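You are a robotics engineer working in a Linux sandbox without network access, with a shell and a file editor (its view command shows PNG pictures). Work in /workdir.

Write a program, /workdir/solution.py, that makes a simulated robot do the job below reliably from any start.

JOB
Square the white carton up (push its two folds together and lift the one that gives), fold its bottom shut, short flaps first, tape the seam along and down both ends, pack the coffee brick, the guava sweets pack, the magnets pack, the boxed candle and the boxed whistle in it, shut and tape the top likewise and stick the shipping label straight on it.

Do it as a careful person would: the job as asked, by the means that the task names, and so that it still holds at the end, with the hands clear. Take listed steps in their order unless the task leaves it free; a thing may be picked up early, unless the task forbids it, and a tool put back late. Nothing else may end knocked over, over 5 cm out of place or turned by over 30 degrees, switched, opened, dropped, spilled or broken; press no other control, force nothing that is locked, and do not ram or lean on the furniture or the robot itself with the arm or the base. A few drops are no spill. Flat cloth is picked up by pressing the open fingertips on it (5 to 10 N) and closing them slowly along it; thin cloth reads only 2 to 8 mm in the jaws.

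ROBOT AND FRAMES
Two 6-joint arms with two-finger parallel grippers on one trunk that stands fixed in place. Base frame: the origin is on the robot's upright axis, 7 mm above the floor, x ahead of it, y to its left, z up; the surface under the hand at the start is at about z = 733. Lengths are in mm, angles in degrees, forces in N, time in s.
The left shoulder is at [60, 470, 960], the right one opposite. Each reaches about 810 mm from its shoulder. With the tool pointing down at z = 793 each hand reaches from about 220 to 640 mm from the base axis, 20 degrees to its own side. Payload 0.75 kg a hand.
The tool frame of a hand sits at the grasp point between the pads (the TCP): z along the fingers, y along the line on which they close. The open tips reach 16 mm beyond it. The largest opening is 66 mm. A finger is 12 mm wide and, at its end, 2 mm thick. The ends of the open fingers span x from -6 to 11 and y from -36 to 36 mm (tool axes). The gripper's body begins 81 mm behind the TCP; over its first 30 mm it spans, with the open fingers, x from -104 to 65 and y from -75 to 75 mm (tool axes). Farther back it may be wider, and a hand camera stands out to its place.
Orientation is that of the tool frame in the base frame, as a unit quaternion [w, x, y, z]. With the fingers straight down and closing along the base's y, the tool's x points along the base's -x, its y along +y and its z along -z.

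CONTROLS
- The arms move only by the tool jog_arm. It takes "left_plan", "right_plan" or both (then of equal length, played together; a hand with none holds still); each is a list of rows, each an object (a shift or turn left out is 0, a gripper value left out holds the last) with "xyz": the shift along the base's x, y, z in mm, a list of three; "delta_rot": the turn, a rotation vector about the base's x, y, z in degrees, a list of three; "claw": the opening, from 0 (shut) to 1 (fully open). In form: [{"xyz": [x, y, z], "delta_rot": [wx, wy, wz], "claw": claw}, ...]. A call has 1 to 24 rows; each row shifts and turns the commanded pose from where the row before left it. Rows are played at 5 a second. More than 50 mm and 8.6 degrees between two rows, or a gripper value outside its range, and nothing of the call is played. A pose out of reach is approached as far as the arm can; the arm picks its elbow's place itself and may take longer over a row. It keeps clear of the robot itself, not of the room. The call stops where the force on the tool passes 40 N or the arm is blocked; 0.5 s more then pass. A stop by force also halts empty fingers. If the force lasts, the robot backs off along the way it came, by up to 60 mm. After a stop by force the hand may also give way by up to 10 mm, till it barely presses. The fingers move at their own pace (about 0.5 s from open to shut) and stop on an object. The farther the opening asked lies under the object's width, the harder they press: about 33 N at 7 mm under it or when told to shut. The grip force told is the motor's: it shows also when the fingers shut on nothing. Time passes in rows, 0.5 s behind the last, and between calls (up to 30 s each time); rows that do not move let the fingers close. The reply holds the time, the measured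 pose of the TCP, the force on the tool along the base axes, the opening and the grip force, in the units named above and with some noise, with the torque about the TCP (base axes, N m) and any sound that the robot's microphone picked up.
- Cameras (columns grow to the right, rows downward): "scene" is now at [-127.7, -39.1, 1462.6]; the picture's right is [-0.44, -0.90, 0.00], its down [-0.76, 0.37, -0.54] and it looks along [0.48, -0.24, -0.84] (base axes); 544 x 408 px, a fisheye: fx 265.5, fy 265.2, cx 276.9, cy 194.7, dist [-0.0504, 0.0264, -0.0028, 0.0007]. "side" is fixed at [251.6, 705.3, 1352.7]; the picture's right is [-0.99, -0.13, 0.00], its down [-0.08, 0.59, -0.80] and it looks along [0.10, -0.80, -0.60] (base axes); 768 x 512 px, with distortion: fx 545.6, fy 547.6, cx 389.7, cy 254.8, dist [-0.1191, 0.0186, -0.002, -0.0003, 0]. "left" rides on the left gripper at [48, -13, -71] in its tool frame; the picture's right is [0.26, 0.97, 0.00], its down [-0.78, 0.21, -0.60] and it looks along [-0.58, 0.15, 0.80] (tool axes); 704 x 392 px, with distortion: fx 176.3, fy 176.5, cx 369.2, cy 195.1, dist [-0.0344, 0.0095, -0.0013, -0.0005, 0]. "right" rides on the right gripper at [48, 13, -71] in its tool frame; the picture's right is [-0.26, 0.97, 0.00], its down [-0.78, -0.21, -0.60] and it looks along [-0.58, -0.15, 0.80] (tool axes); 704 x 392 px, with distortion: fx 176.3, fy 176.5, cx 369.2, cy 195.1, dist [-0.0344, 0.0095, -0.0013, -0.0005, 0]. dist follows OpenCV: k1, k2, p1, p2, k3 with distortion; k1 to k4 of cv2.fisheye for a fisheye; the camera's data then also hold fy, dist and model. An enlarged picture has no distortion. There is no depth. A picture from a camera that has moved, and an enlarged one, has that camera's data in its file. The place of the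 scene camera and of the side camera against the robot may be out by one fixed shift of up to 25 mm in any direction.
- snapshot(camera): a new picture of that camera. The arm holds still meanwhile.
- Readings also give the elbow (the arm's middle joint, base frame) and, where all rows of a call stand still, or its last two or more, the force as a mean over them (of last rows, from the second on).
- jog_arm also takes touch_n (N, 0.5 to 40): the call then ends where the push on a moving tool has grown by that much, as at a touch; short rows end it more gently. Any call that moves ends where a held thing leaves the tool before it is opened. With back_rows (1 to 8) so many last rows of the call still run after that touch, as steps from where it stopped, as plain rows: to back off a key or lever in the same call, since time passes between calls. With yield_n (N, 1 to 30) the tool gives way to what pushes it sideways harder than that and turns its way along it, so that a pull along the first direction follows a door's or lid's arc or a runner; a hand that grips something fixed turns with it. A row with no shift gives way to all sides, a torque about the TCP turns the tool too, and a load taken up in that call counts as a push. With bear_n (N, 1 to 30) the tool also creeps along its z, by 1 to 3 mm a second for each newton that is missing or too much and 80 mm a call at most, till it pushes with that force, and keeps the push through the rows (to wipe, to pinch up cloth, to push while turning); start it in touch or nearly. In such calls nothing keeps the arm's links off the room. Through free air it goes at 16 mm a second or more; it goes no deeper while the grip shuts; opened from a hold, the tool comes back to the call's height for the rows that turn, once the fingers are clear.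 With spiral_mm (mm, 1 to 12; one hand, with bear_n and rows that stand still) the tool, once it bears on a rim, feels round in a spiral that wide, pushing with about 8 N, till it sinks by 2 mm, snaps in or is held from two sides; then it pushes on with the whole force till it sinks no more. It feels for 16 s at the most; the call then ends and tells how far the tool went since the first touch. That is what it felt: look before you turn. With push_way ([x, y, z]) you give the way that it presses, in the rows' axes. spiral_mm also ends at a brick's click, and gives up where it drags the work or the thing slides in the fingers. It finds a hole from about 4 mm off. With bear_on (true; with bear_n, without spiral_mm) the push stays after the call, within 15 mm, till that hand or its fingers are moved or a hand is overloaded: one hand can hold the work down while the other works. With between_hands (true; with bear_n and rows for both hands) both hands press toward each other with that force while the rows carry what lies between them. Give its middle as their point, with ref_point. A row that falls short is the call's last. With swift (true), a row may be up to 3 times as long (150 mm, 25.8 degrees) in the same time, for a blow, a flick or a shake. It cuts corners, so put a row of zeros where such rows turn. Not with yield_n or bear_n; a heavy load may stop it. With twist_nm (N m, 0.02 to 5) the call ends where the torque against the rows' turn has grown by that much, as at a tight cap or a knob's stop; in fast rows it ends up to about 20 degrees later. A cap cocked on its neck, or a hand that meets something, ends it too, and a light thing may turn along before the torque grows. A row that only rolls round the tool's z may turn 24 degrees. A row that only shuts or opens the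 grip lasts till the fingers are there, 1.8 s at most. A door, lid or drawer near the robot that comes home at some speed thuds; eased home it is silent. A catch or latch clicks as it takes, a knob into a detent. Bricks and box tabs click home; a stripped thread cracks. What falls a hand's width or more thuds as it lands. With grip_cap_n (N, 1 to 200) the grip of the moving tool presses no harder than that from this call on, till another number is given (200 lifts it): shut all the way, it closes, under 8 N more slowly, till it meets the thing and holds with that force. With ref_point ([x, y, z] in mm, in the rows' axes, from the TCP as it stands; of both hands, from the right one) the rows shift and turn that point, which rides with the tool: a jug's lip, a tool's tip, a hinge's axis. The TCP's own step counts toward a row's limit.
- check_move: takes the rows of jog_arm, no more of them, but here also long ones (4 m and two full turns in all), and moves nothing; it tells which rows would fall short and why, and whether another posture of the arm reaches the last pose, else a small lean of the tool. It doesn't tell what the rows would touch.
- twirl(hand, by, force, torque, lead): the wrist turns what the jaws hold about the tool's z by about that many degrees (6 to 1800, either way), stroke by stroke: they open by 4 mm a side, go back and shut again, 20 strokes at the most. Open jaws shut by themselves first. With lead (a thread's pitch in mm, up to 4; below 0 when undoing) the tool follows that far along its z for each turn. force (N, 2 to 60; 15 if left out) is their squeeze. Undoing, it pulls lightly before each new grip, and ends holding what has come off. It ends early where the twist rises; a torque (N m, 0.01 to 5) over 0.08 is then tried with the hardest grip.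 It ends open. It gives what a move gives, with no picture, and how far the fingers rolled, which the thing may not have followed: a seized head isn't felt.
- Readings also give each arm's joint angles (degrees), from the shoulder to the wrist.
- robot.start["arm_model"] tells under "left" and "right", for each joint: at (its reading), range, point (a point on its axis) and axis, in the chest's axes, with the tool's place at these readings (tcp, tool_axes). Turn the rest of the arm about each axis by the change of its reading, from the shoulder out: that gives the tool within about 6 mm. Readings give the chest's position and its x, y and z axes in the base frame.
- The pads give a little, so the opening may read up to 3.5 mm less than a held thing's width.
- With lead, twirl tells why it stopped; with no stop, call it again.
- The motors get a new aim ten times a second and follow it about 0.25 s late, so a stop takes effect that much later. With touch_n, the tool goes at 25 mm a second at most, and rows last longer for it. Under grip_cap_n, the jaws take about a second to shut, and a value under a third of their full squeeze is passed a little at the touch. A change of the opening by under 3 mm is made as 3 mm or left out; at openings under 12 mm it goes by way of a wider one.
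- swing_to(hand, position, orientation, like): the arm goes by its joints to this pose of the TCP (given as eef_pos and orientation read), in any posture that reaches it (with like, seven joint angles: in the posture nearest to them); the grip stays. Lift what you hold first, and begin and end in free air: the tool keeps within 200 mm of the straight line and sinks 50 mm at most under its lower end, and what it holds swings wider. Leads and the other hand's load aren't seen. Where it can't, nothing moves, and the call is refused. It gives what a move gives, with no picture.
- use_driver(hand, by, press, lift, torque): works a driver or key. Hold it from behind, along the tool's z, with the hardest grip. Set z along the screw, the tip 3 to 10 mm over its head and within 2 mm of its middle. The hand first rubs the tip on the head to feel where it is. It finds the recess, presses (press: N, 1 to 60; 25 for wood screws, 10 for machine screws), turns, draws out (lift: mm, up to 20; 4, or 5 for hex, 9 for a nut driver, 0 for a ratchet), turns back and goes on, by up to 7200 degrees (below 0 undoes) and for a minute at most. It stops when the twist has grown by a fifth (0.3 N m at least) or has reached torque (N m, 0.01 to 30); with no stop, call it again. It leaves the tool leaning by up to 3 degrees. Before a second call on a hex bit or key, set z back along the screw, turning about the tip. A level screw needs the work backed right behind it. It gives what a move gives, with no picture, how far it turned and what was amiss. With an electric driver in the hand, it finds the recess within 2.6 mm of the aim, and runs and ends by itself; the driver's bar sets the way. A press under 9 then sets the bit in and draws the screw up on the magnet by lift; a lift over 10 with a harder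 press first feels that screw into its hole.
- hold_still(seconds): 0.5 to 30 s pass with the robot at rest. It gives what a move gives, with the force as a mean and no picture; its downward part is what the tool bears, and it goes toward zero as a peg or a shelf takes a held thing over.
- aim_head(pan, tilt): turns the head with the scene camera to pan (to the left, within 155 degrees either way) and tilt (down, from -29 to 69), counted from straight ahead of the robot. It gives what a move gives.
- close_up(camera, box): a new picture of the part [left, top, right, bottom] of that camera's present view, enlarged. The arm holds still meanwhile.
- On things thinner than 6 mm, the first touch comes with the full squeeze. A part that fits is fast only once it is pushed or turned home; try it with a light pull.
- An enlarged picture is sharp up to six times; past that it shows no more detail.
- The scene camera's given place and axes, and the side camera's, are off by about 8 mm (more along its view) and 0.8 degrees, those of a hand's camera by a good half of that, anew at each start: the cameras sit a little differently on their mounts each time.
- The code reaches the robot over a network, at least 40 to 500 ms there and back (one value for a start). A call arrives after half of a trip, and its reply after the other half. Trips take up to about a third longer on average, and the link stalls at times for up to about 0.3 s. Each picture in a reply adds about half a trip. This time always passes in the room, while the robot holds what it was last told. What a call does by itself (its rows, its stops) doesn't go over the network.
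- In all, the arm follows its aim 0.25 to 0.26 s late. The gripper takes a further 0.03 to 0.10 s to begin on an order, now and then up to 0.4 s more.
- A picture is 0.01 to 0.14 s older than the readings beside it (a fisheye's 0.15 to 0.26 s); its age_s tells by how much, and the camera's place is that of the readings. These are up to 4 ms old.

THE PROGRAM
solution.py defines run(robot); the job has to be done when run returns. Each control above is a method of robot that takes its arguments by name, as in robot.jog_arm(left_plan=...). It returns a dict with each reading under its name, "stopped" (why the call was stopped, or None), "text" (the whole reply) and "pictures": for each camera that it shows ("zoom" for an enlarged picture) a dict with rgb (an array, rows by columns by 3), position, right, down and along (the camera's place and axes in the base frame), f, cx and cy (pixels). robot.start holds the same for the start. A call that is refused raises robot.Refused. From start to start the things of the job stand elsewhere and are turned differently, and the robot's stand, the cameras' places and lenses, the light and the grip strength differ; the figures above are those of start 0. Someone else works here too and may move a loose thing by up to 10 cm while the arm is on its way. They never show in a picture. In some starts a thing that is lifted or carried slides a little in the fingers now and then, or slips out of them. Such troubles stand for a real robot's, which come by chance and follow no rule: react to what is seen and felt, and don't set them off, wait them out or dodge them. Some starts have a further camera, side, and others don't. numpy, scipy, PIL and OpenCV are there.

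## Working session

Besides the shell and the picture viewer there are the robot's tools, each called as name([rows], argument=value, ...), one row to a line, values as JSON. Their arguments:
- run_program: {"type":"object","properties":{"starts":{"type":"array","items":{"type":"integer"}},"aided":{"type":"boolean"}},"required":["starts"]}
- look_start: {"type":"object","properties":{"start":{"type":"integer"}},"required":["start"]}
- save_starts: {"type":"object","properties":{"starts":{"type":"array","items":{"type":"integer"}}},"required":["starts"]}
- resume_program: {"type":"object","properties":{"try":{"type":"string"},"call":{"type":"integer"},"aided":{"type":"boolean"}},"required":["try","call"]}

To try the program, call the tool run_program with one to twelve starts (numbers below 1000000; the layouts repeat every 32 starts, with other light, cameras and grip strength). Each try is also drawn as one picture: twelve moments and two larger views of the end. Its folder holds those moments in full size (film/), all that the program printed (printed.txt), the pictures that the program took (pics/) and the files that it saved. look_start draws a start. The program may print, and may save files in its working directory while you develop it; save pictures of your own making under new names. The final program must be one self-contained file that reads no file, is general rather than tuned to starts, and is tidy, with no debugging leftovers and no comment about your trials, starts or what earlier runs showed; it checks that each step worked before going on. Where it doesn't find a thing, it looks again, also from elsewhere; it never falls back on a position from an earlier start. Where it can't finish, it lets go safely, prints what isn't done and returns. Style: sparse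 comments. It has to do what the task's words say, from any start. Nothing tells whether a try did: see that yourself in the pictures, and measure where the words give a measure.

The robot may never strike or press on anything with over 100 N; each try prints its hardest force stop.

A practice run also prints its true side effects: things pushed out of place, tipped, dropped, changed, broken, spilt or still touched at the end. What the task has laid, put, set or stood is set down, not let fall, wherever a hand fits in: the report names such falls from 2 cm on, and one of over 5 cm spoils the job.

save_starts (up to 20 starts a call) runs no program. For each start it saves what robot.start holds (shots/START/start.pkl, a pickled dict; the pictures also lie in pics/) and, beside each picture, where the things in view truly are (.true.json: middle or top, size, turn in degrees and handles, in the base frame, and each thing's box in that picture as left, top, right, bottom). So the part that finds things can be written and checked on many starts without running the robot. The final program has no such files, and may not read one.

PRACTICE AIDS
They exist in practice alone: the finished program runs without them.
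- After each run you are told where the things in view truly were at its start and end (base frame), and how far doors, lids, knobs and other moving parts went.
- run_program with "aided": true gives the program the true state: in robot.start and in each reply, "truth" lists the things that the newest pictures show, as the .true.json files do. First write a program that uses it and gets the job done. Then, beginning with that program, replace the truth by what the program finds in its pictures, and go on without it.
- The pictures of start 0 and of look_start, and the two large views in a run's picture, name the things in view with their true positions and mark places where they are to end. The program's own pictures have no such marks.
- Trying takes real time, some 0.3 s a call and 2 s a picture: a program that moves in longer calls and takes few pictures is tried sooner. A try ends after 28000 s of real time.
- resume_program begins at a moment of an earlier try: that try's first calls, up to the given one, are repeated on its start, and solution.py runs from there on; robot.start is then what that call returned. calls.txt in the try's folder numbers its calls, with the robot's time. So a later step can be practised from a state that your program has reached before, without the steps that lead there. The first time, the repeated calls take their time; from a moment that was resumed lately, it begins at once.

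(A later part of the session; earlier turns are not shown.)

```bash
cd /workdir && ls && wc -l src/* exp/* tools/*
```

```text
exp
pics
runs
shots
solution.py
src
start0
tools
view
  122 src/a_geometry.py
  254 src/b_arm.py
   68 src/c_camera.py
  148 src/d_calib.py
  155 src/e_room.py
   43 exp/e1.py
   27 exp/e10.py
   12 exp/e11.py
   22 exp/e12.py
    9 exp/e13.py
   17 exp/e14.py
   12 exp/e15.py
   24 exp/e16.py
   12 exp/e17.py
    9 exp/e18.py
   20 exp/e2.py
   23 exp/e3.py
   41 exp/e4.py
   19 exp/e5.py
   34 exp/e6.py
   18 exp/e7.py
   21 exp/e8.py
   28 exp/e9.py
  128 exp/harness.py
   76 exp/lib0.py
   83 exp/lib1.py
   33 tools/an1.py
    7 tools/an10.py
   10 tools/an2.py
   22 tools/an3.py
   33 tools/an4.py
   72 tools/an5.py
   61 tools/an6.py
   27 tools/an7.py
    6 tools/an8.py
   17 tools/an9.py
    8 tools/build.py
   28 tools/dry.py
    4 tools/last.sh
   17 tools/layouts.py
   51 tools/load.py
   17 tools/mont.py
    5 tools/multi.sh
   15 tools/t.py
   14 tools/t2.py
    7 tools/truth.py
 1879 total
```

```bash
cd /workdir && cat src/a_geometry.py src/b_arm.py src/c_camera.py
```

```text
"""Square up, tape, pack, close and label a carton with two soft arms. Units: mm, degrees, N."""
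import itertools

import cv2
import numpy as np
from scipy.ndimage import map_coordinates
from scipy.optimize import least_squares
from scipy.spatial.transform import Rotation

# ---------------------------------------------------------------- geometry

X, Y, Z = np.eye(3)
DOWN = np.diag([-1.0, 1.0, -1.0])
norm = np.linalg.norm


class Failed(Exception):
    pass


def vec(*values):
    return np.array(values, float)


def unit(v):
    return np.asarray(v, float) / norm(v)


def sin(a):
    return np.sin(np.radians(a))


def cos(a):
    return np.cos(np.radians(a))


def atan2(y, x):
    return np.degrees(np.arctan2(y, x))


def acos(c):
    return np.degrees(np.arccos(np.clip(c, -1, 1)))


def wrap(a, period=360):
    return (a + period / 2) % period - period / 2


def rx(a):
    c, s = cos(a), sin(a)
    return np.array([[1, 0, 0], [0, c, -s], [0, s, c]])


def ry(a):
    c, s = cos(a), sin(a)
    return np.array([[c, 0, s], [0, 1, 0], [-s, 0, c]])


def rz(a):
    c, s = cos(a), sin(a)
    return np.array([[c, -s, 0], [s, c, 0], [0, 0, 1]])


def rot(w):
    return cv2.Rodrigues(np.radians(np.asarray(w, float)))[0]


def rotvec(R):
    return Rotation.from_matrix(R).as_rotvec(degrees=True)


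def pose(p=(0, 0, 0), R=None):
    T = np.eye(4)
    T[:3, 3] = p
    if R is not None:
        T[:3, :3] = R
    return T


def inv(T):
    return pose(-T[:3, :3].T @ T[:3, 3], T[:3, :3].T)


def apply(T, points):
    return np.asarray(points, float) @ T[:3, :3].T + T[:3, 3]


def shifted(T, d):
    return pose(T[:3, 3] + d, T[:3, :3])


def nudged(T, x):
    return pose(T[:3, 3] + x[:3], rot(x[3:6]) @ T[:3, :3])


def offset(A, B):
    """The shift and turn that nudge pose A to pose B."""
    return np.r_[B[:3, 3] - A[:3, 3], rotvec(B[:3, :3] @ A[:3, :3].T)]


def axes(z, y):
    z = unit(z)
    x = unit(np.cross(y, z))
    return np.stack([x, np.cross(z, x), z], 1)


def heading(v):
    return atan2(v[1], v[0])


def between(A, B, step=25.0, turn=5.0):
    d = offset(A, B)
    n = int(max(norm(d[:3]) / step, norm(d[3:]) / turn)) + 1
    return [nudged(A, d * (i + 1) / n) for i in range(n)]


def through(poses, step=25.0, turn=5.0):
    return [T for A, B in zip(poses, poses[1:]) for T in between(A, B, step, turn)]


def box_corners(size):
    return np.array(list(itertools.product((-0.5, 0.5), repeat=3))) * size
# ---------------------------------------------------------------- arms

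ELBOW = vec(59.55, 0, 300)
UPPER_ARM, FOREARM, HAND = norm(ELBOW), 300.0, 199.7
REACH = 594.0
JOINT_MIN = vec(-170, -100, 8, -171, -101, -171)
JOINT_MAX = vec(170, 67, 174, 171, 122, 171)
DEAD_BAND = vec(0.16, 0.97, 0.42, 0.12, 0.2, 0.15)
STIFFNESS = vec(2.5, 4.5, 4.0, 1.2, 1.5, 0.4)  # N m per degree
TIP = 16.0
OPENING = 66.0


class Arm:
    """Kinematics of one arm. Poses and joints are true ones; the motors read them `error` short."""

    held = np.zeros((0, 4))
    opening = OPENING

    def __init__(self, name, reply):
        self.name = name
        self.side = 1 if name == "left" else -1
        self.shoulder = vec(60, 470 * self.side, 960)
        self.error = np.zeros(6)
        self.mount = np.zeros(6)
        self.lean = np.zeros(6)
        self.load = None
        self.read(reply)
        self.command = self.forward(self.q + self.sag(self.q))
        self.aim = self.q

    def read(self, reply):
        w, x, y, z = reply[self.name + "_orientation"]
        self.read_pose = pose(reply[self.name + "_eef_pos"], Rotation.from_quat([x, y, z, w]).as_matrix())
        q = np.delete(reply[self.name + "_joint angles"], 2)
        J = self.jacobian(q)[:3]
        miss = self.read_pose[:3, 3] - self.forward(q)[:3, 3]
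        self.read_q = q + J.T @ np.linalg.solve(J @ J.T + np.eye(3), miss)
        self.width = reply[self.name + "_gripper_width"]
        self.force = np.array(reply[self.name + "_force"])

    @property
    def q(self):
        return self.read_q + self.error

    @property
    def pose(self):
        return self.forward(self.q)

    @property
    def target(self):
        return self.forward(self.aim)

    def chain(self, q):
        s = -self.side
        waist = rz(s * q[0])
        elbow = self.shoulder + waist @ ry(q[1]) @ ELBOW
        forearm = waist @ ry(q[1] + q[2]) @ rz(s * q[3])
        wrist = elbow + FOREARM * forearm[:, 2]
        R = forearm @ ry(q[4]) @ rz(s * q[5])
        return waist, elbow, forearm, wrist, pose(wrist + HAND * R[:, 2], R)

    def forward(self, q):
        return self.chain(q)[4]

    def jacobian(self, q):
        """Shift (mm) and turn (degrees) of the tool for one degree of each joint."""
        waist, elbow, forearm, wrist, T = self.chain(q)
        s = -self.side
        about = np.array([s * Z, waist[:, 1], waist[:, 1], s * forearm[:, 2], forearm[:, 1], s * T[:3, 2]])
        levers = T[:3, 3] - np.array([self.shoulder, self.shoulder, elbow, wrist, wrist, wrist])
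        return np.c_[np.radians(np.cross(about, levers)), about].T

    def postures(self, T):
        s = -self.side
        w = T[:3, 3] - HAND * T[:3, 2] - self.shoulder
        d = norm(w)
        if d > REACH:
            return []
        slope = atan2(np.hypot(w[0], w[1]), w[2])
        lift = acos((UPPER_ARM**2 + d * d - FOREARM**2) / (2 * UPPER_ARM * d))
        drop = acos((FOREARM**2 + d * d - UPPER_ARM**2) / (2 * FOREARM * d))
        shoulder = slope - lift - atan2(ELBOW[0], ELBOW[2])
        M = (rz(heading(w)) @ ry(slope + drop)).T @ T[:3, :3]
        found = [vec(s * heading(w), shoulder, slope + drop - shoulder, s * atan2(k * M[1, 2], k * M[0, 2]),
                     k * acos(M[2, 2]), s * atan2(k * M[2, 1], -k * M[2, 0])) for k in (1, -1)]
        return [q for q in found if np.all(q - self.error > JOINT_MIN) and np.all(q - self.error < JOINT_MAX)]

    def track(self, poses, q=None):
        """Joints along a path of poses, or None where the arm cannot follow it."""
        q = self.aim if q is None else q
        path = []
        for T in poses:
            near = [p for p in self.postures(T) if np.abs(p - q).max() < 40 and p[4] * np.sign(q[4]) > 6]
            if not near:
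                return None
            q = near[0]
            path.append(q)
        return path

    def sag(self, q):
        """How far the joints have to be sent on to bear the arm's own weight."""
        waist, elbow, _, wrist, T = self.chain(q)
        out = np.diff([self.shoulder, elbow, wrist, T[:3, 3]], axis=0) @ waist[:, 0] / 300
        lift = self.jacobian(q)[2]
        return vec(0, out @ [-0.9, -0.8, -0.15], out @ [0, -0.35, -0.2], 0.125 * lift[3], 0.065 * lift[4],
                   -0.25 * self.side * T[2, 1])

    def give(self, q, force, point=(0, 0, 0)):
        """How far the joints yield to a force that acts at a point of the tool."""
        lever = self.forward(q)[:3, :3] @ point
        J = self.jacobian(q)
        return (np.degrees(J[:3]).T @ force + J[3:].T @ np.cross(lever, force)) / 1000 / STIFFNESS

    def order(self, q, push):
        """The pose to command so that the joints come to q in spite of friction, load and push."""
        self.lean = np.clip(self.lean + (q - self.aim) / (0.1 if push is None else 1.5), -1, 1)
        self.aim = q
        wanted = q - self.error + self.sag(q) + DEAD_BAND * self.lean
        if self.load is not None:
            wanted = wanted + self.give(q, self.load[0] * Z, self.load[1])
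        if push is not None:
            wanted = wanted + self.give(q, push[:3], push[3:])
        return self.forward(wanted)

    def learn(self, gain=0.7):
        """A miss in free air tells that the robot's commanded pose is not quite where it is taken to be."""
        self.command = nudged(self.command, gain * offset(self.target, self.pose))


class Stroke:
    """Joints for each row of a move, with the opening (mm) and the push (force, tool point) to go with them."""

    def __init__(self, arm, joints, width=None, push=None):
        if joints is None:
            raise Failed(f"the {arm.name} arm does not reach")
        self.arm, self.joints = arm, list(joints)
        self.widths = None if width is None else np.broadcast_to(width, len(self.joints))
        self.pushes = None if push is None else np.broadcast_to(push, (len(self.joints), 6))

    def order(self, i):
        i = min(i, len(self.joints) - 1)
        T = self.arm.order(self.joints[i], None if self.pushes is None else self.pushes[i])
        return T, None if self.widths is None else self.widths[i]


def stroke(arm, poses, width=None, push=None):
    return Stroke(arm, arm.track(poses), width, push)


def pushing(force, point=(0, 0, TIP)):
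    return np.r_[force, point]


class Body:
    """The robot with its two arms and its cameras."""

    def __init__(self, robot):
        self.robot = robot
        self.left, self.right = self.arms = Arm("left", robot.start), Arm("right", robot.start)
        self.head_error = np.zeros(6)
        self.views = {name: Picture(data) for name, data in robot.start["pictures"].items()}
        self.on_tool = {arm.name: inv(arm.read_pose) @ self.views[arm.name].pose for arm in self.arms}

    def other(self, arm):
        return self.right if arm is self.left else self.left

    def call(self, control, **arguments):
        reply = getattr(self.robot, control)(**arguments)
        if "left_eef_pos" in reply:
            for arm in self.arms:
                arm.read(reply)
        return reply

    def play(self, *strokes, learn=True, **options):
        """Plays strokes together. Returns why the robot stopped early, or None."""
        orders = []
        last = [s.arm.command for s in strokes]
        for i in range(max(len(s.joints) for s in strokes)):
            goals = [s.order(i) for s in strokes]
            steps = [offset(A, B) for A, (B, _) in zip(last, goals)]
            n = int(max(max(norm(d[:3]) / 48, norm(d[3:]) / 8.4) for d in steps)) + 1
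            orders += [[(nudged(A, d * (k + 1) / n), w) for A, d, (_, w) in zip(last, steps, goals)] for k in range(n)]
            last = [B for B, _ in goals]
        orders.append(orders[-1])
        for first in range(0, len(orders), 24):
            plans = {s.arm.name + "_plan": [self.row(s.arm, *both[k]) for both in orders[first:first + 24]]
                     for k, s in enumerate(strokes)}
            reply = self.call("jog_arm", **plans, **options)
            stopped = reply["stopped"] or ("out of reach" if "out of reach" in reply["text"] else None)
            if stopped:
                for s in strokes:
                    s.arm.command, s.arm.aim = s.arm.read_pose, s.arm.q
                return stopped
        for s in strokes:
            if learn and s.pushes is None:
                s.arm.learn()
        return None

    @staticmethod
    def row(arm, T, width):
        d = offset(arm.command, T)
        arm.command = T
        row = {"xyz": d[:3].tolist(), "delta_rot": d[3:].tolist()}
        if width is not None:
            arm.opening = width
            row["claw"] = float(np.clip(width / OPENING, 0, 1))
        return row

    def swing(self, arm, q):
        """Takes the wrist through its straight position, which rows cannot do."""
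        T = arm.command = arm.order(q, None)
        x, y, z, w = Rotation.from_matrix(T[:3, :3]).as_quat()
        return self.call("swing_to", hand=arm.name, position=T[:3, 3].tolist(), orientation=[w, x, y, z],
                         like=np.insert(q - arm.error, 2, 0).tolist())["stopped"]

    def settle(self, *arms, within=1.5, tries=4):
        for _ in range(tries):
            off = [a for a in arms if norm(offset(a.pose, a.target) * [1, 1, 1, 2, 2, 2]) > within]
            if not off:
                break
            self.play(*[Stroke(a, [a.aim]) for a in off])

    def line(self, arm, *poses, step=25.0, turn=5.0, width=None, push=None, **options):
        return self.play(stroke(arm, through([arm.target, *poses], step, turn), width, push), **options)

    def grip(self, arm, width, **options):
        arm.opening = width
        rows = [{"claw": float(np.clip(width / OPENING, 0, 1))}] * 3
        self.call("jog_arm", **{arm.name + "_plan": rows}, **options)

    def placed(self, camera, picture):
        """Puts a picture's camera where it truly is."""
        if camera == "scene":
            picture.pose = nudged(picture.read_pose, self.head_error)
        else:
            arm = getattr(self, camera)
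            picture.read_q = arm.read_q
            picture.pose = arm.pose @ nudged(self.on_tool[camera], arm.mount)
        return picture

    def snapshot(self, camera):
        self.views[camera] = Picture(self.call("snapshot", camera=camera)["pictures"][camera])
        return self.placed(camera, self.views[camera].copy())

    def close_up(self, camera, points):
        """An enlarged picture that holds these points."""
        view = self.placed(camera, self.views[camera].copy())
        size = vec(*view.rgb.shape[1::-1])
        uv = np.clip(view.project(points), 0, size)
        half = np.maximum(np.ptp(uv, axis=0) / 2, size / 12)
        middle = np.clip((uv.min(0) + uv.max(0)) / 2, half, size - half)
        box = [int(v) for v in np.r_[middle - half, middle + half]]
        return self.placed(camera, Picture(self.call("close_up", camera=camera, box=box)["pictures"]["zoom"]))
# ---------------------------------------------------------------- pictures


class Picture:
    def __init__(self, data):
        self.data = data
        self.rgb = np.ascontiguousarray(data["rgb"], np.uint8)
        self.focal = vec(data["f"], data.get("fy", data["f"]))
        self.centre = vec(data["cx"], data["cy"])
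        self.dist = data.get("dist")
        R = np.stack([data["right"], data["down"], data["along"]], 1)
        self.pose = self.read_pose = pose(data["position"], rot(rotvec(R)))
        self.read_q = None

    def copy(self):
        return Picture(self.data)

    @property
    def eye(self):
        return self.pose[:3, 3]

    def project(self, points, T=None):
        c = apply(inv(self.pose if T is None else T), points)
        depth = np.maximum(c[..., 2], 1e-3)
        x, y, k = c[..., 0] / depth, c[..., 1] / depth, self.dist
        r2 = x * x + y * y
        if k is not None and self.data.get("model") == "fisheye":
            r = np.sqrt(r2) + 1e-12
            t = np.arctan(r)
            scale = t * np.polyval([k[3], k[2], k[1], k[0], 1], t * t) / r
            x, y = x * scale, y * scale
        elif k is not None:
            r2 = np.minimum(r2, 9)
            scale = np.polyval([k[4], k[1], k[0], 1], r2)
            skew = 2 * (k[2] * np.clip(y, -3, 3) + k[3] * np.clip(x, -3, 3))
            x, y = x * (scale + skew) + k[3] * r2, y * (scale + skew) + k[2] * r2
        return np.stack([x, y], -1) * self.focal + self.centre

    def on_level(self, uv, z, T=None):
        """Where the rays through pixels of an enlarged picture meet a level plane."""
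        T = self.pose if T is None else T
        xy = (np.asarray(uv, float) - self.centre) / self.focal
        rays = np.concatenate([xy, np.ones_like(xy[..., :1])], -1) @ T[:3, :3].T
        return T[:3, 3] + rays * ((z - T[2, 3]) / rays[..., 2:])

    def sample(self, points, image=None):
        uv = np.clip(self.project(points), -1e4, 1e4).astype(np.float32)
        return cv2.remap(self.rgb if image is None else image, uv[..., 0], uv[..., 1], cv2.INTER_CUBIC)


class Plan:
    """A grid on a level plane, for views from straight above."""

    def __init__(self, z, low=(100, -720), high=(860, 620), cell=1.5):
        self.z, self.low, self.cell = z, vec(*low), cell
        rows, columns = np.indices(np.int32((vec(*high) - low) / cell))
        self.points = self.point(rows, columns)

    def point(self, row, column):
        return np.stack([self.low[0] + row * self.cell, self.low[1] + column * self.cell, 0.0 * row + self.z], -1)


def blur(image, sigma):
    return cv2.GaussianBlur(image, (0, 0), sigma)


def hsv(rgb):
    return np.moveaxis(cv2.cvtColor(rgb, cv2.COLOR_RGB2HSV).astype(float), -1, 0)
```

```bash
cd /workdir && cat src/d_calib.py src/e_room.py
```

```text
# ---------------------------------------------------------------- calibration on the table's grain

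PARKED = vec(-5, -22, 104, 0, 98, 0)
SURVEY = [(30, 5, 110, 0, 60, 160), (52, 10, 115, -59, 41, 73), (18, 35, 66, 48, 100, 88), (12, 10, 120, 50, 72, -10),
          (0, 24, 80, 26, 100, -101), (61, 6, 119, -70, 61, -108)]
TIP_CORNERS = np.array([[x, y, TIP] for y in (-33.0, 33.0) for x in (8.2, -1.5)])


def grain(picture, plan):
    """The table's grain seen from above, and where it shows."""
    view = picture.sample(plan.points)
    h, s, v = hsv(blur(view, 2))
    uv = picture.project(plan.points)
    a, b = np.gradient(uv, axis=0), np.gradient(uv, axis=1)
    sharp = np.abs(a[..., 0] * b[..., 1] - a[..., 1] * b[..., 0]) > 0.15 * plan.cell**2
    wood = (h >= 7) & (h <= 21) & (s > 55) & (s < 200) & (v > 45) & sharp
    wood = cv2.erode(wood.astype(np.float32), np.ones((7, 7)))
    light = np.log(view.astype(np.float32).sum(2) + 10)
    detail = blur(light, 0.8) - blur(light * wood, 3.5) / (blur(wood, 3.5) + 1e-4)
    return np.tanh(detail / 0.05) * wood, wood


def match_grain(picture, plan, reference, half, search, least):
    """Pairs of table points: where a patch lies by this picture, and where by the reference."""
    detail, wood = grain(picture, plan)
    cover = cv2.blur(wood, (2 * half + 1, 2 * half + 1))
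    padded = np.pad(reference, search)
    pairs = []
    for i, j in itertools.product(*[range(half, n - half, 11) for n in wood.shape]):
        if cover[i, j] < 0.7:
            continue
        window = padded[i - half:i + half + 1 + 2 * search, j - half:j + half + 1 + 2 * search]
        score = cv2.matchTemplate(window, detail[i - half:i + half + 1, j - half:j + half + 1], cv2.TM_CCORR_NORMED)
        _, top, _, (c, r) = cv2.minMaxLoc(score)
        if least < top < 0.999 and 0 < min(r, c) and max(r, c) < 2 * search:
            dr, dc = peak(*score[r - 1:r + 2, c]), peak(*score[r, c - 1:c + 2])
            pairs.append([plan.point(i, j), plan.point(i + r + dr - search, j + c + dc - search)])
    return np.array(pairs).reshape(-1, 2, 3)


def peak(before, top, after):
    return (before - after) / (2 * (before + after - 2 * top) - 1e-9)


def register(picture, plan, reference):
    """Pixels of a hand's picture with their table points in the reference, or None."""
    start, x = picture.pose, np.zeros(6)
    for half, search, least, slack, trust in ((20, 46, 0.35, 5, 3), (16, 8, 0.4, 2.5, 10), (14, 3, 0.5, 2, 100)):
        pairs = match_grain(picture, plan, reference, half, search, least)
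        if len(pairs) < 20:
            return None
        model = cv2.estimateAffine2D if search > 20 else cv2.findHomography
        good = model(pairs[:, 0, :2].copy(), pairs[:, 1, :2].copy(), method=cv2.RANSAC, ransacReprojThreshold=slack)[1]
        pairs = pairs[good[:, 0] > 0]
        if len(pairs) < 12:
            return None
        pixels, points = picture.project(pairs[:, 0]), pairs[:, 1]
        x = least_squares(lambda x: np.r_[(picture.project(points, nudged(start, x)) - pixels).ravel(),
                                          x * [1, 1, 1, 3, 3, 3] / trust], x, loss="soft_l1").x
        picture.pose = nudged(start, x)
    return (pixels, points) if len(pairs) >= 45 else None


def find_tips(pictures, tool_in_camera):
    """The corners of the open fingertips, which stay dark in all of a hand's pictures."""
    light = np.max([p.rgb.max(2) for p in pictures], 0)
    light = cv2.resize(light, None, fx=4, fy=4, interpolation=cv2.INTER_CUBIC)
    nominal = pictures[0].project(TIP_CORNERS, inv(tool_in_camera))
    u, v = np.int32(4 * nominal.mean(0))
    near = light[max(v - 150, 0):v + 150, max(u - 400, 0):u + 400]
    _, labels, stats, _ = cv2.connectedComponentsWithStats(np.uint8(light < np.percentile(near, [5, 60]) @ [0.6, 0.4]))
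    rows, columns = np.nonzero((labels > 0) & (stats[labels, cv2.CC_STAT_AREA] > 30000))
    dark = (np.c_[columns, rows] - 1.5) / 4
    corners = []
    for corner, guess in zip(TIP_CORNERS, nominal):
        sx, sy = np.sign(corner[:2])
        edges = [-sx * X, vec(0.35 * sx, 0.4 * sy * (sx > 0), -1)]
        ends = pictures[0].project(corner + np.array(edges), inv(tool_in_camera))
        outward = -unit(unit(ends[0] - guess) + unit(ends[1] - guess))
        close = dark[norm(dark - guess, axis=1) < 35]
        if len(close) < 100:
            return None
        corners.append(close[np.argsort(close @ outward)[-4:]].mean(0) + 0.5 * outward)
    return np.array(corners)


def solve_calibration(body, scene, plan, sightings, tips):
    """Fits the head camera's place, the table's height and each arm's joint and camera errors."""
    spread = np.r_[[20] * 3, [1] * 3, 30, np.tile([1, 0.7, 0.7, 2, 1.5, 2, 4, 4, 4, 0.35, 0.35, 0.35], 2)]
    sightings = [(arm, picture, pixels[::len(pixels) // 45], scene.project(points[::len(pixels) // 45]))
                 for arm, picture, pixels, points in sightings]

    def misses(x):
        own = {arm: x[7 + 12 * k:19 + 12 * k] for k, arm in enumerate(body.arms)}
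        mount = {arm: nudged(body.on_tool[arm.name], own[arm][6:]) for arm in body.arms}
        out = []
        for arm, picture, pixels, in_scene in sightings:
            points = scene.on_level(in_scene, plan.z + x[6], nudged(scene.read_pose, x[:6]))
            camera = arm.forward(picture.read_q + own[arm][:6]) @ mount[arm]
            out.append(0.5 * (picture.project(points, camera) - pixels).ravel())
        for arm, corners in tips.items():
            if corners is not None:
                out.append(2 * (body.views[arm.name].project(TIP_CORNERS, mount[arm]) - corners).ravel())
        return out

    x = np.zeros(31)
    for loss in ("soft_l1", "cauchy"):
        x = least_squares(lambda x: np.concatenate(misses(x) + [x / spread]), x, loss=loss, f_scale=2, x_scale=spread).x
    body.head_error = x[:6]
    for k, arm in enumerate(body.arms):
        arm.aim = arm.aim - arm.error + x[7 + 12 * k:13 + 12 * k]
        arm.error, arm.mount = x[7 + 12 * k:13 + 12 * k], x[13 + 12 * k:19 + 12 * k]
    return plan.z + x[6], [2 * m.std() for m in misses(x)]


def joint_line(q0, q1, step=5.0):
    weights = vec(1.3, 1.3, 1.2, 0.8, 0.8, 0.7)
    n = int(norm((q1 - q0) * weights) / step) + 1
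    return [q0 + (q1 - q0) * (i + 1) / n for i in range(n)]


def calibrate(body):
    """Returns the table's height and the head's enlarged views of the table."""
    body.play(*[stroke(a, between(a.target, pose([*a.target[:2, 3], 1070], DOWN)), OPENING) for a in body.arms])
    body.play(*[Stroke(a, joint_line(a.aim, PARKED)) for a in body.arms])
    body.call("aim_head", pan=0, tilt=55)
    body.call("hold_still", seconds=0.6)
    body.snapshot("scene")
    plan = Plan(741.0)
    scenes = [body.close_up("scene", box_corners([560, 400, 0]) + [480, y, plan.z]) for y in (330, -50, -430)]
    details, woods = zip(*[grain(p, plan) for p in scenes])
    reference = sum(details) / np.maximum(sum(woods), 1)
    pictures, sightings = {a: [] for a in body.arms}, []
    for q in SURVEY:
        body.play(*[Stroke(a, joint_line(a.aim, vec(*q)) + [vec(*q)] * 2) for a in body.arms])
        for arm in body.arms:
            picture = body.snapshot(arm.name)
            pictures[arm].append(picture)
            found = register(picture, plan, reference)
            if found:
                sightings.append((arm, picture, *found))
    body.play(*[Stroke(a, joint_line(a.aim, PARKED)) for a in body.arms])
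    if min(sum(s[0] is a for s in sightings) for a in body.arms) < 3:
        raise Failed("the hands' cameras could not be matched to the table")
    tips = {a: find_tips(pictures[a], inv(body.on_tool[a.name])) for a in body.arms}
    table, misses = solve_calibration(body, scenes[1], plan, sightings, tips)
    log("calib", table, [len(s[2]) for s in sightings], np.array(misses), body.head_error, body.left.error, body.right.error)
    return table, [body.placed("scene", p) for p in scenes]
# ---------------------------------------------------------------- shapes and free paths

FINGER = np.array([(3.3 - 3.3 * k + s * (2.5 + 13.5 * k), 1 + 15 * k, 14 - 64 * k, 2.2 + 8.3 * k)
                   for k in (0, 0.1, 0.22, 0.38, 0.56, 0.77, 1) for s in (-1, 1)] + [(-9, 17, -68, 12), (9, 17, -68, 12)])
PALM = np.array([(0, y, -90, 19) for y in (-62, -38, -13, 13, 38, 62)]
                + [(-12, 0, -115, 33), (-52, 0, -128, 18), (-89, 0, -119, 30), (0, 0, -160, 36), (0, 0, -200, 40)])
LENS = np.array([(53, -13, -85, 13), (32, -8, -88, 9)])
PLATFORM = (pose([-80, 0, 783]), vec(500, 1400, 100))


def hand_spheres(arm, width):
    finger = FINGER + [0, width / 2, 0, 0]
    return np.vstack([finger, finger * [1, -1, 1, 1], PALM, LENS * [1, arm.side, 1, 1], arm.held])


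def arm_spheres(arm, q, width):
    """Centres and radii of spheres that cover the arm, its hand and what it holds."""
    _, elbow, _, wrist, T = arm.chain(q)
    hand = hand_spheres(arm, width)
    links = np.vstack([np.linspace(wrist, elbow, 8)[1:], np.linspace(elbow, arm.shoulder, 6)[1:4]])
    return np.vstack([apply(T, hand[:, :3]), links]), np.r_[hand[:, 3], [38] * 4, [50] * 6]


def gaps(centres, radii, boxes):
    """Distance of each box (pose, size) from each sphere."""
    frames, sizes = np.array([b[0] for b in boxes]), np.array([b[1] for b in boxes])
    d = np.abs((centres - frames[:, None, :3, 3]) @ frames[:, :3, :3]) - sizes[:, None] / 2
    return norm(np.maximum(d, 0), axis=2) + np.minimum(d.max(2), 0) - radii


def gap_between(a, b):
    return (norm(a[0][:, None] - b[0], axis=2) - a[1][:, None] - b[1]).min()


HALF_LENGTH, HALF_WIDTH, HALF_HEIGHT, FLAP, BOARD = 122.0, 87.0, 50.5, 86.5, 4.0


def hinge(k, end=1):
    """Frame of a flap's hinge in the carton's (x along, z to the top): x out of the wall, z along the unfolded flap.

    Flaps 0 and 2 are the short ones."""
    place = (HALF_WIDTH, 0, HALF_HEIGHT) if k % 2 else (HALF_LENGTH, 0, HALF_HEIGHT - BOARD)
    return pose(R=rz(90 * k) @ rx(90 - 90 * end)) @ pose(place)


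def carton_boxes(C, upper=(0, 0, 0, 0), lower=(0, 0, 0, 0)):
    boxes = []
    for k in range(4):
        span = 2 * (HALF_LENGTH if k % 2 else HALF_WIDTH) - BOARD
        boxes.append((C @ hinge(k) @ pose([0, 0, -hinge(k)[2, 3]]), vec(BOARD, span + 2 * BOARD, 2 * HALF_HEIGHT)))
        for end, folds in ((1, upper), (-1, lower)):
            boxes.append((C @ hinge(k, end) @ pose(R=ry(-folds[k])) @ pose([0, 0, FLAP / 2]), vec(BOARD, span, FLAP)))
    return boxes


def pointing(head, pitch, roll=0):
    """Tool axes for fingers that point along a heading and down by a pitch; unrolled, the small camera is below."""
    return rz(head) @ ry(90 + pitch) @ rz(roll)


def fingertip(point, R, y=0.0):
    return pose(point, R) @ pose([-3.3, -y, -TIP])


def joint_distance(a, b):
    return norm((a - b) * vec(1.3, 1.3, 1.2, 0.8, 0.8, 0.7))


def within_limits(arm, q):
    return np.all(q - arm.error > JOINT_MIN) and np.all(q - arm.error < JOINT_MAX)


def free_path(arm, goal, boxes, other, width, margin=25.0):
    """Corners of a path by the joints that keeps clear of the boxes and of the other arm's spheres."""

    def clearance(q):
        spheres = arm_spheres(arm, q, width)
        return min(gaps(*spheres, boxes).min(), gap_between(spheres, other))

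    def clear(a, b):
        line = joint_line(a, b, 2)
        return all(clearance(q) > min(margin, *[c - 3 + joint_distance(q, end) for end, c in ends])
                   for k in (3, 1, 2, 0) for q in line[k::4])

    def near(q):
        if random.random() < 0.5:
            return q + random.normal(size=6) * vec(15, 12, 15, 30, 25, 30) + random.random() * (PARKED - q) * [0.5, 1, 1, 0, 0, 0]
        T = arm.forward(q)
        away = random.uniform(0, 130) * Z - random.uniform(0, 110) * T[:3, 2] + random.normal(size=3) * 12
        return (arm.track(between(T, shifted(T, away)), q) or [q])[-1]

    random = np.random.default_rng(0)
    ends = [(q, clearance(q)) for q in (arm.aim, goal)]
    trees = [[arm.aim]], [[goal]]
    for k in range(500):
        mine, theirs = trees[k % 2], trees[1 - k % 2]
        path = mine[random.integers(len(mine))]
        q = near(path[-1]) if k else arm.aim
        if k and not (within_limits(arm, q) and abs(q[4]) > 20 and arm.postures(arm.forward(q)) and clear(path[-1], q)):
            continue
        mine.append(path + [q])
        for rest in sorted(theirs, key=lambda p: joint_distance(p[-1], q))[:3]:
            if clear(q, rest[-1]):
                found, corners = (mine[-1] + rest[::-1])[::1 - 2 * (k % 2)], []
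                while len(found) > 1:
                    found = found[next(i for i in range(len(found) - 1, 0, -1) if i == 1 or clear(found[0], found[i])):]
                    corners.append(found[0])
                return corners
    return None


def travel(body, boxes, *goals):
    """Takes arms to (arm, joints, opening) through free air, together where they do not meet."""
    for order in (goals, goals[::-1]):
        at = {a: (a.aim, a.width) for a in body.arms}
        strokes = []
        for arm, goal, width in order:
            widest = max(arm.width, width or 0)
            corners = free_path(arm, goal, boxes, arm_spheres(body.other(arm), *at[body.other(arm)]), widest)
            if corners is None:
                break
            rows = [q for a, b in zip([arm.aim] + corners, corners) for q in joint_line(a, b, 6.5) + [b]]
            late = np.linspace(-1, 2, len(rows)) > 0
            strokes.append(Stroke(arm, rows, None if width is None else np.where(late, width, arm.opening)))
            at[arm] = goal, widest
        else:
            break
    else:
        raise Failed("no free way for the " + " and ".join(g[0].name for g in goals) + " arm")
    flips = any(s.arm.aim[4] * q[4] < 0 for s in strokes for q in s.joints)
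    if len(strokes) == 2 and not flips and all(
            gap_between(*[arm_spheres(s.arm, s.joints[min(i, len(s.joints) - 1)], OPENING) for s in strokes]) > 50
            for i in range(max(len(s.joints) for s in strokes))):
        return body.play(*strokes)
    for s in strokes:
        bends = [np.sign(q[4]) * (abs(q[4]) > 14 or q is s.joints[-1]) for q in s.joints]
        for bend, rows in itertools.groupby(range(len(bends)), bends.__getitem__):
            rows = list(rows)
            stopped = bend * s.arm.aim[4] < 0 and body.swing(s.arm, s.joints[rows[0]])
            if bend and not stopped:
                stopped = body.play(Stroke(s.arm, [s.joints[i] for i in rows], None if s.widths is None else s.widths[rows]))
            if stopped:
                return stopped
    return None


def entry(arm, poses):
    """Joints at the first of these poses from which the arm can follow them all, or None."""
    path = [poses[0]] + through(poses)
    tracks = [np.array(t) for t in (arm.track(path, q) for q in arm.postures(poses[0])) if t is not None]

    def cost(t):
        return joint_distance(t[0], arm.aim) + 20 * max(0, np.abs(t[:, [3, 5]]).max() - 155)

    return min(tracks, key=cost)[0] if tracks else None
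```

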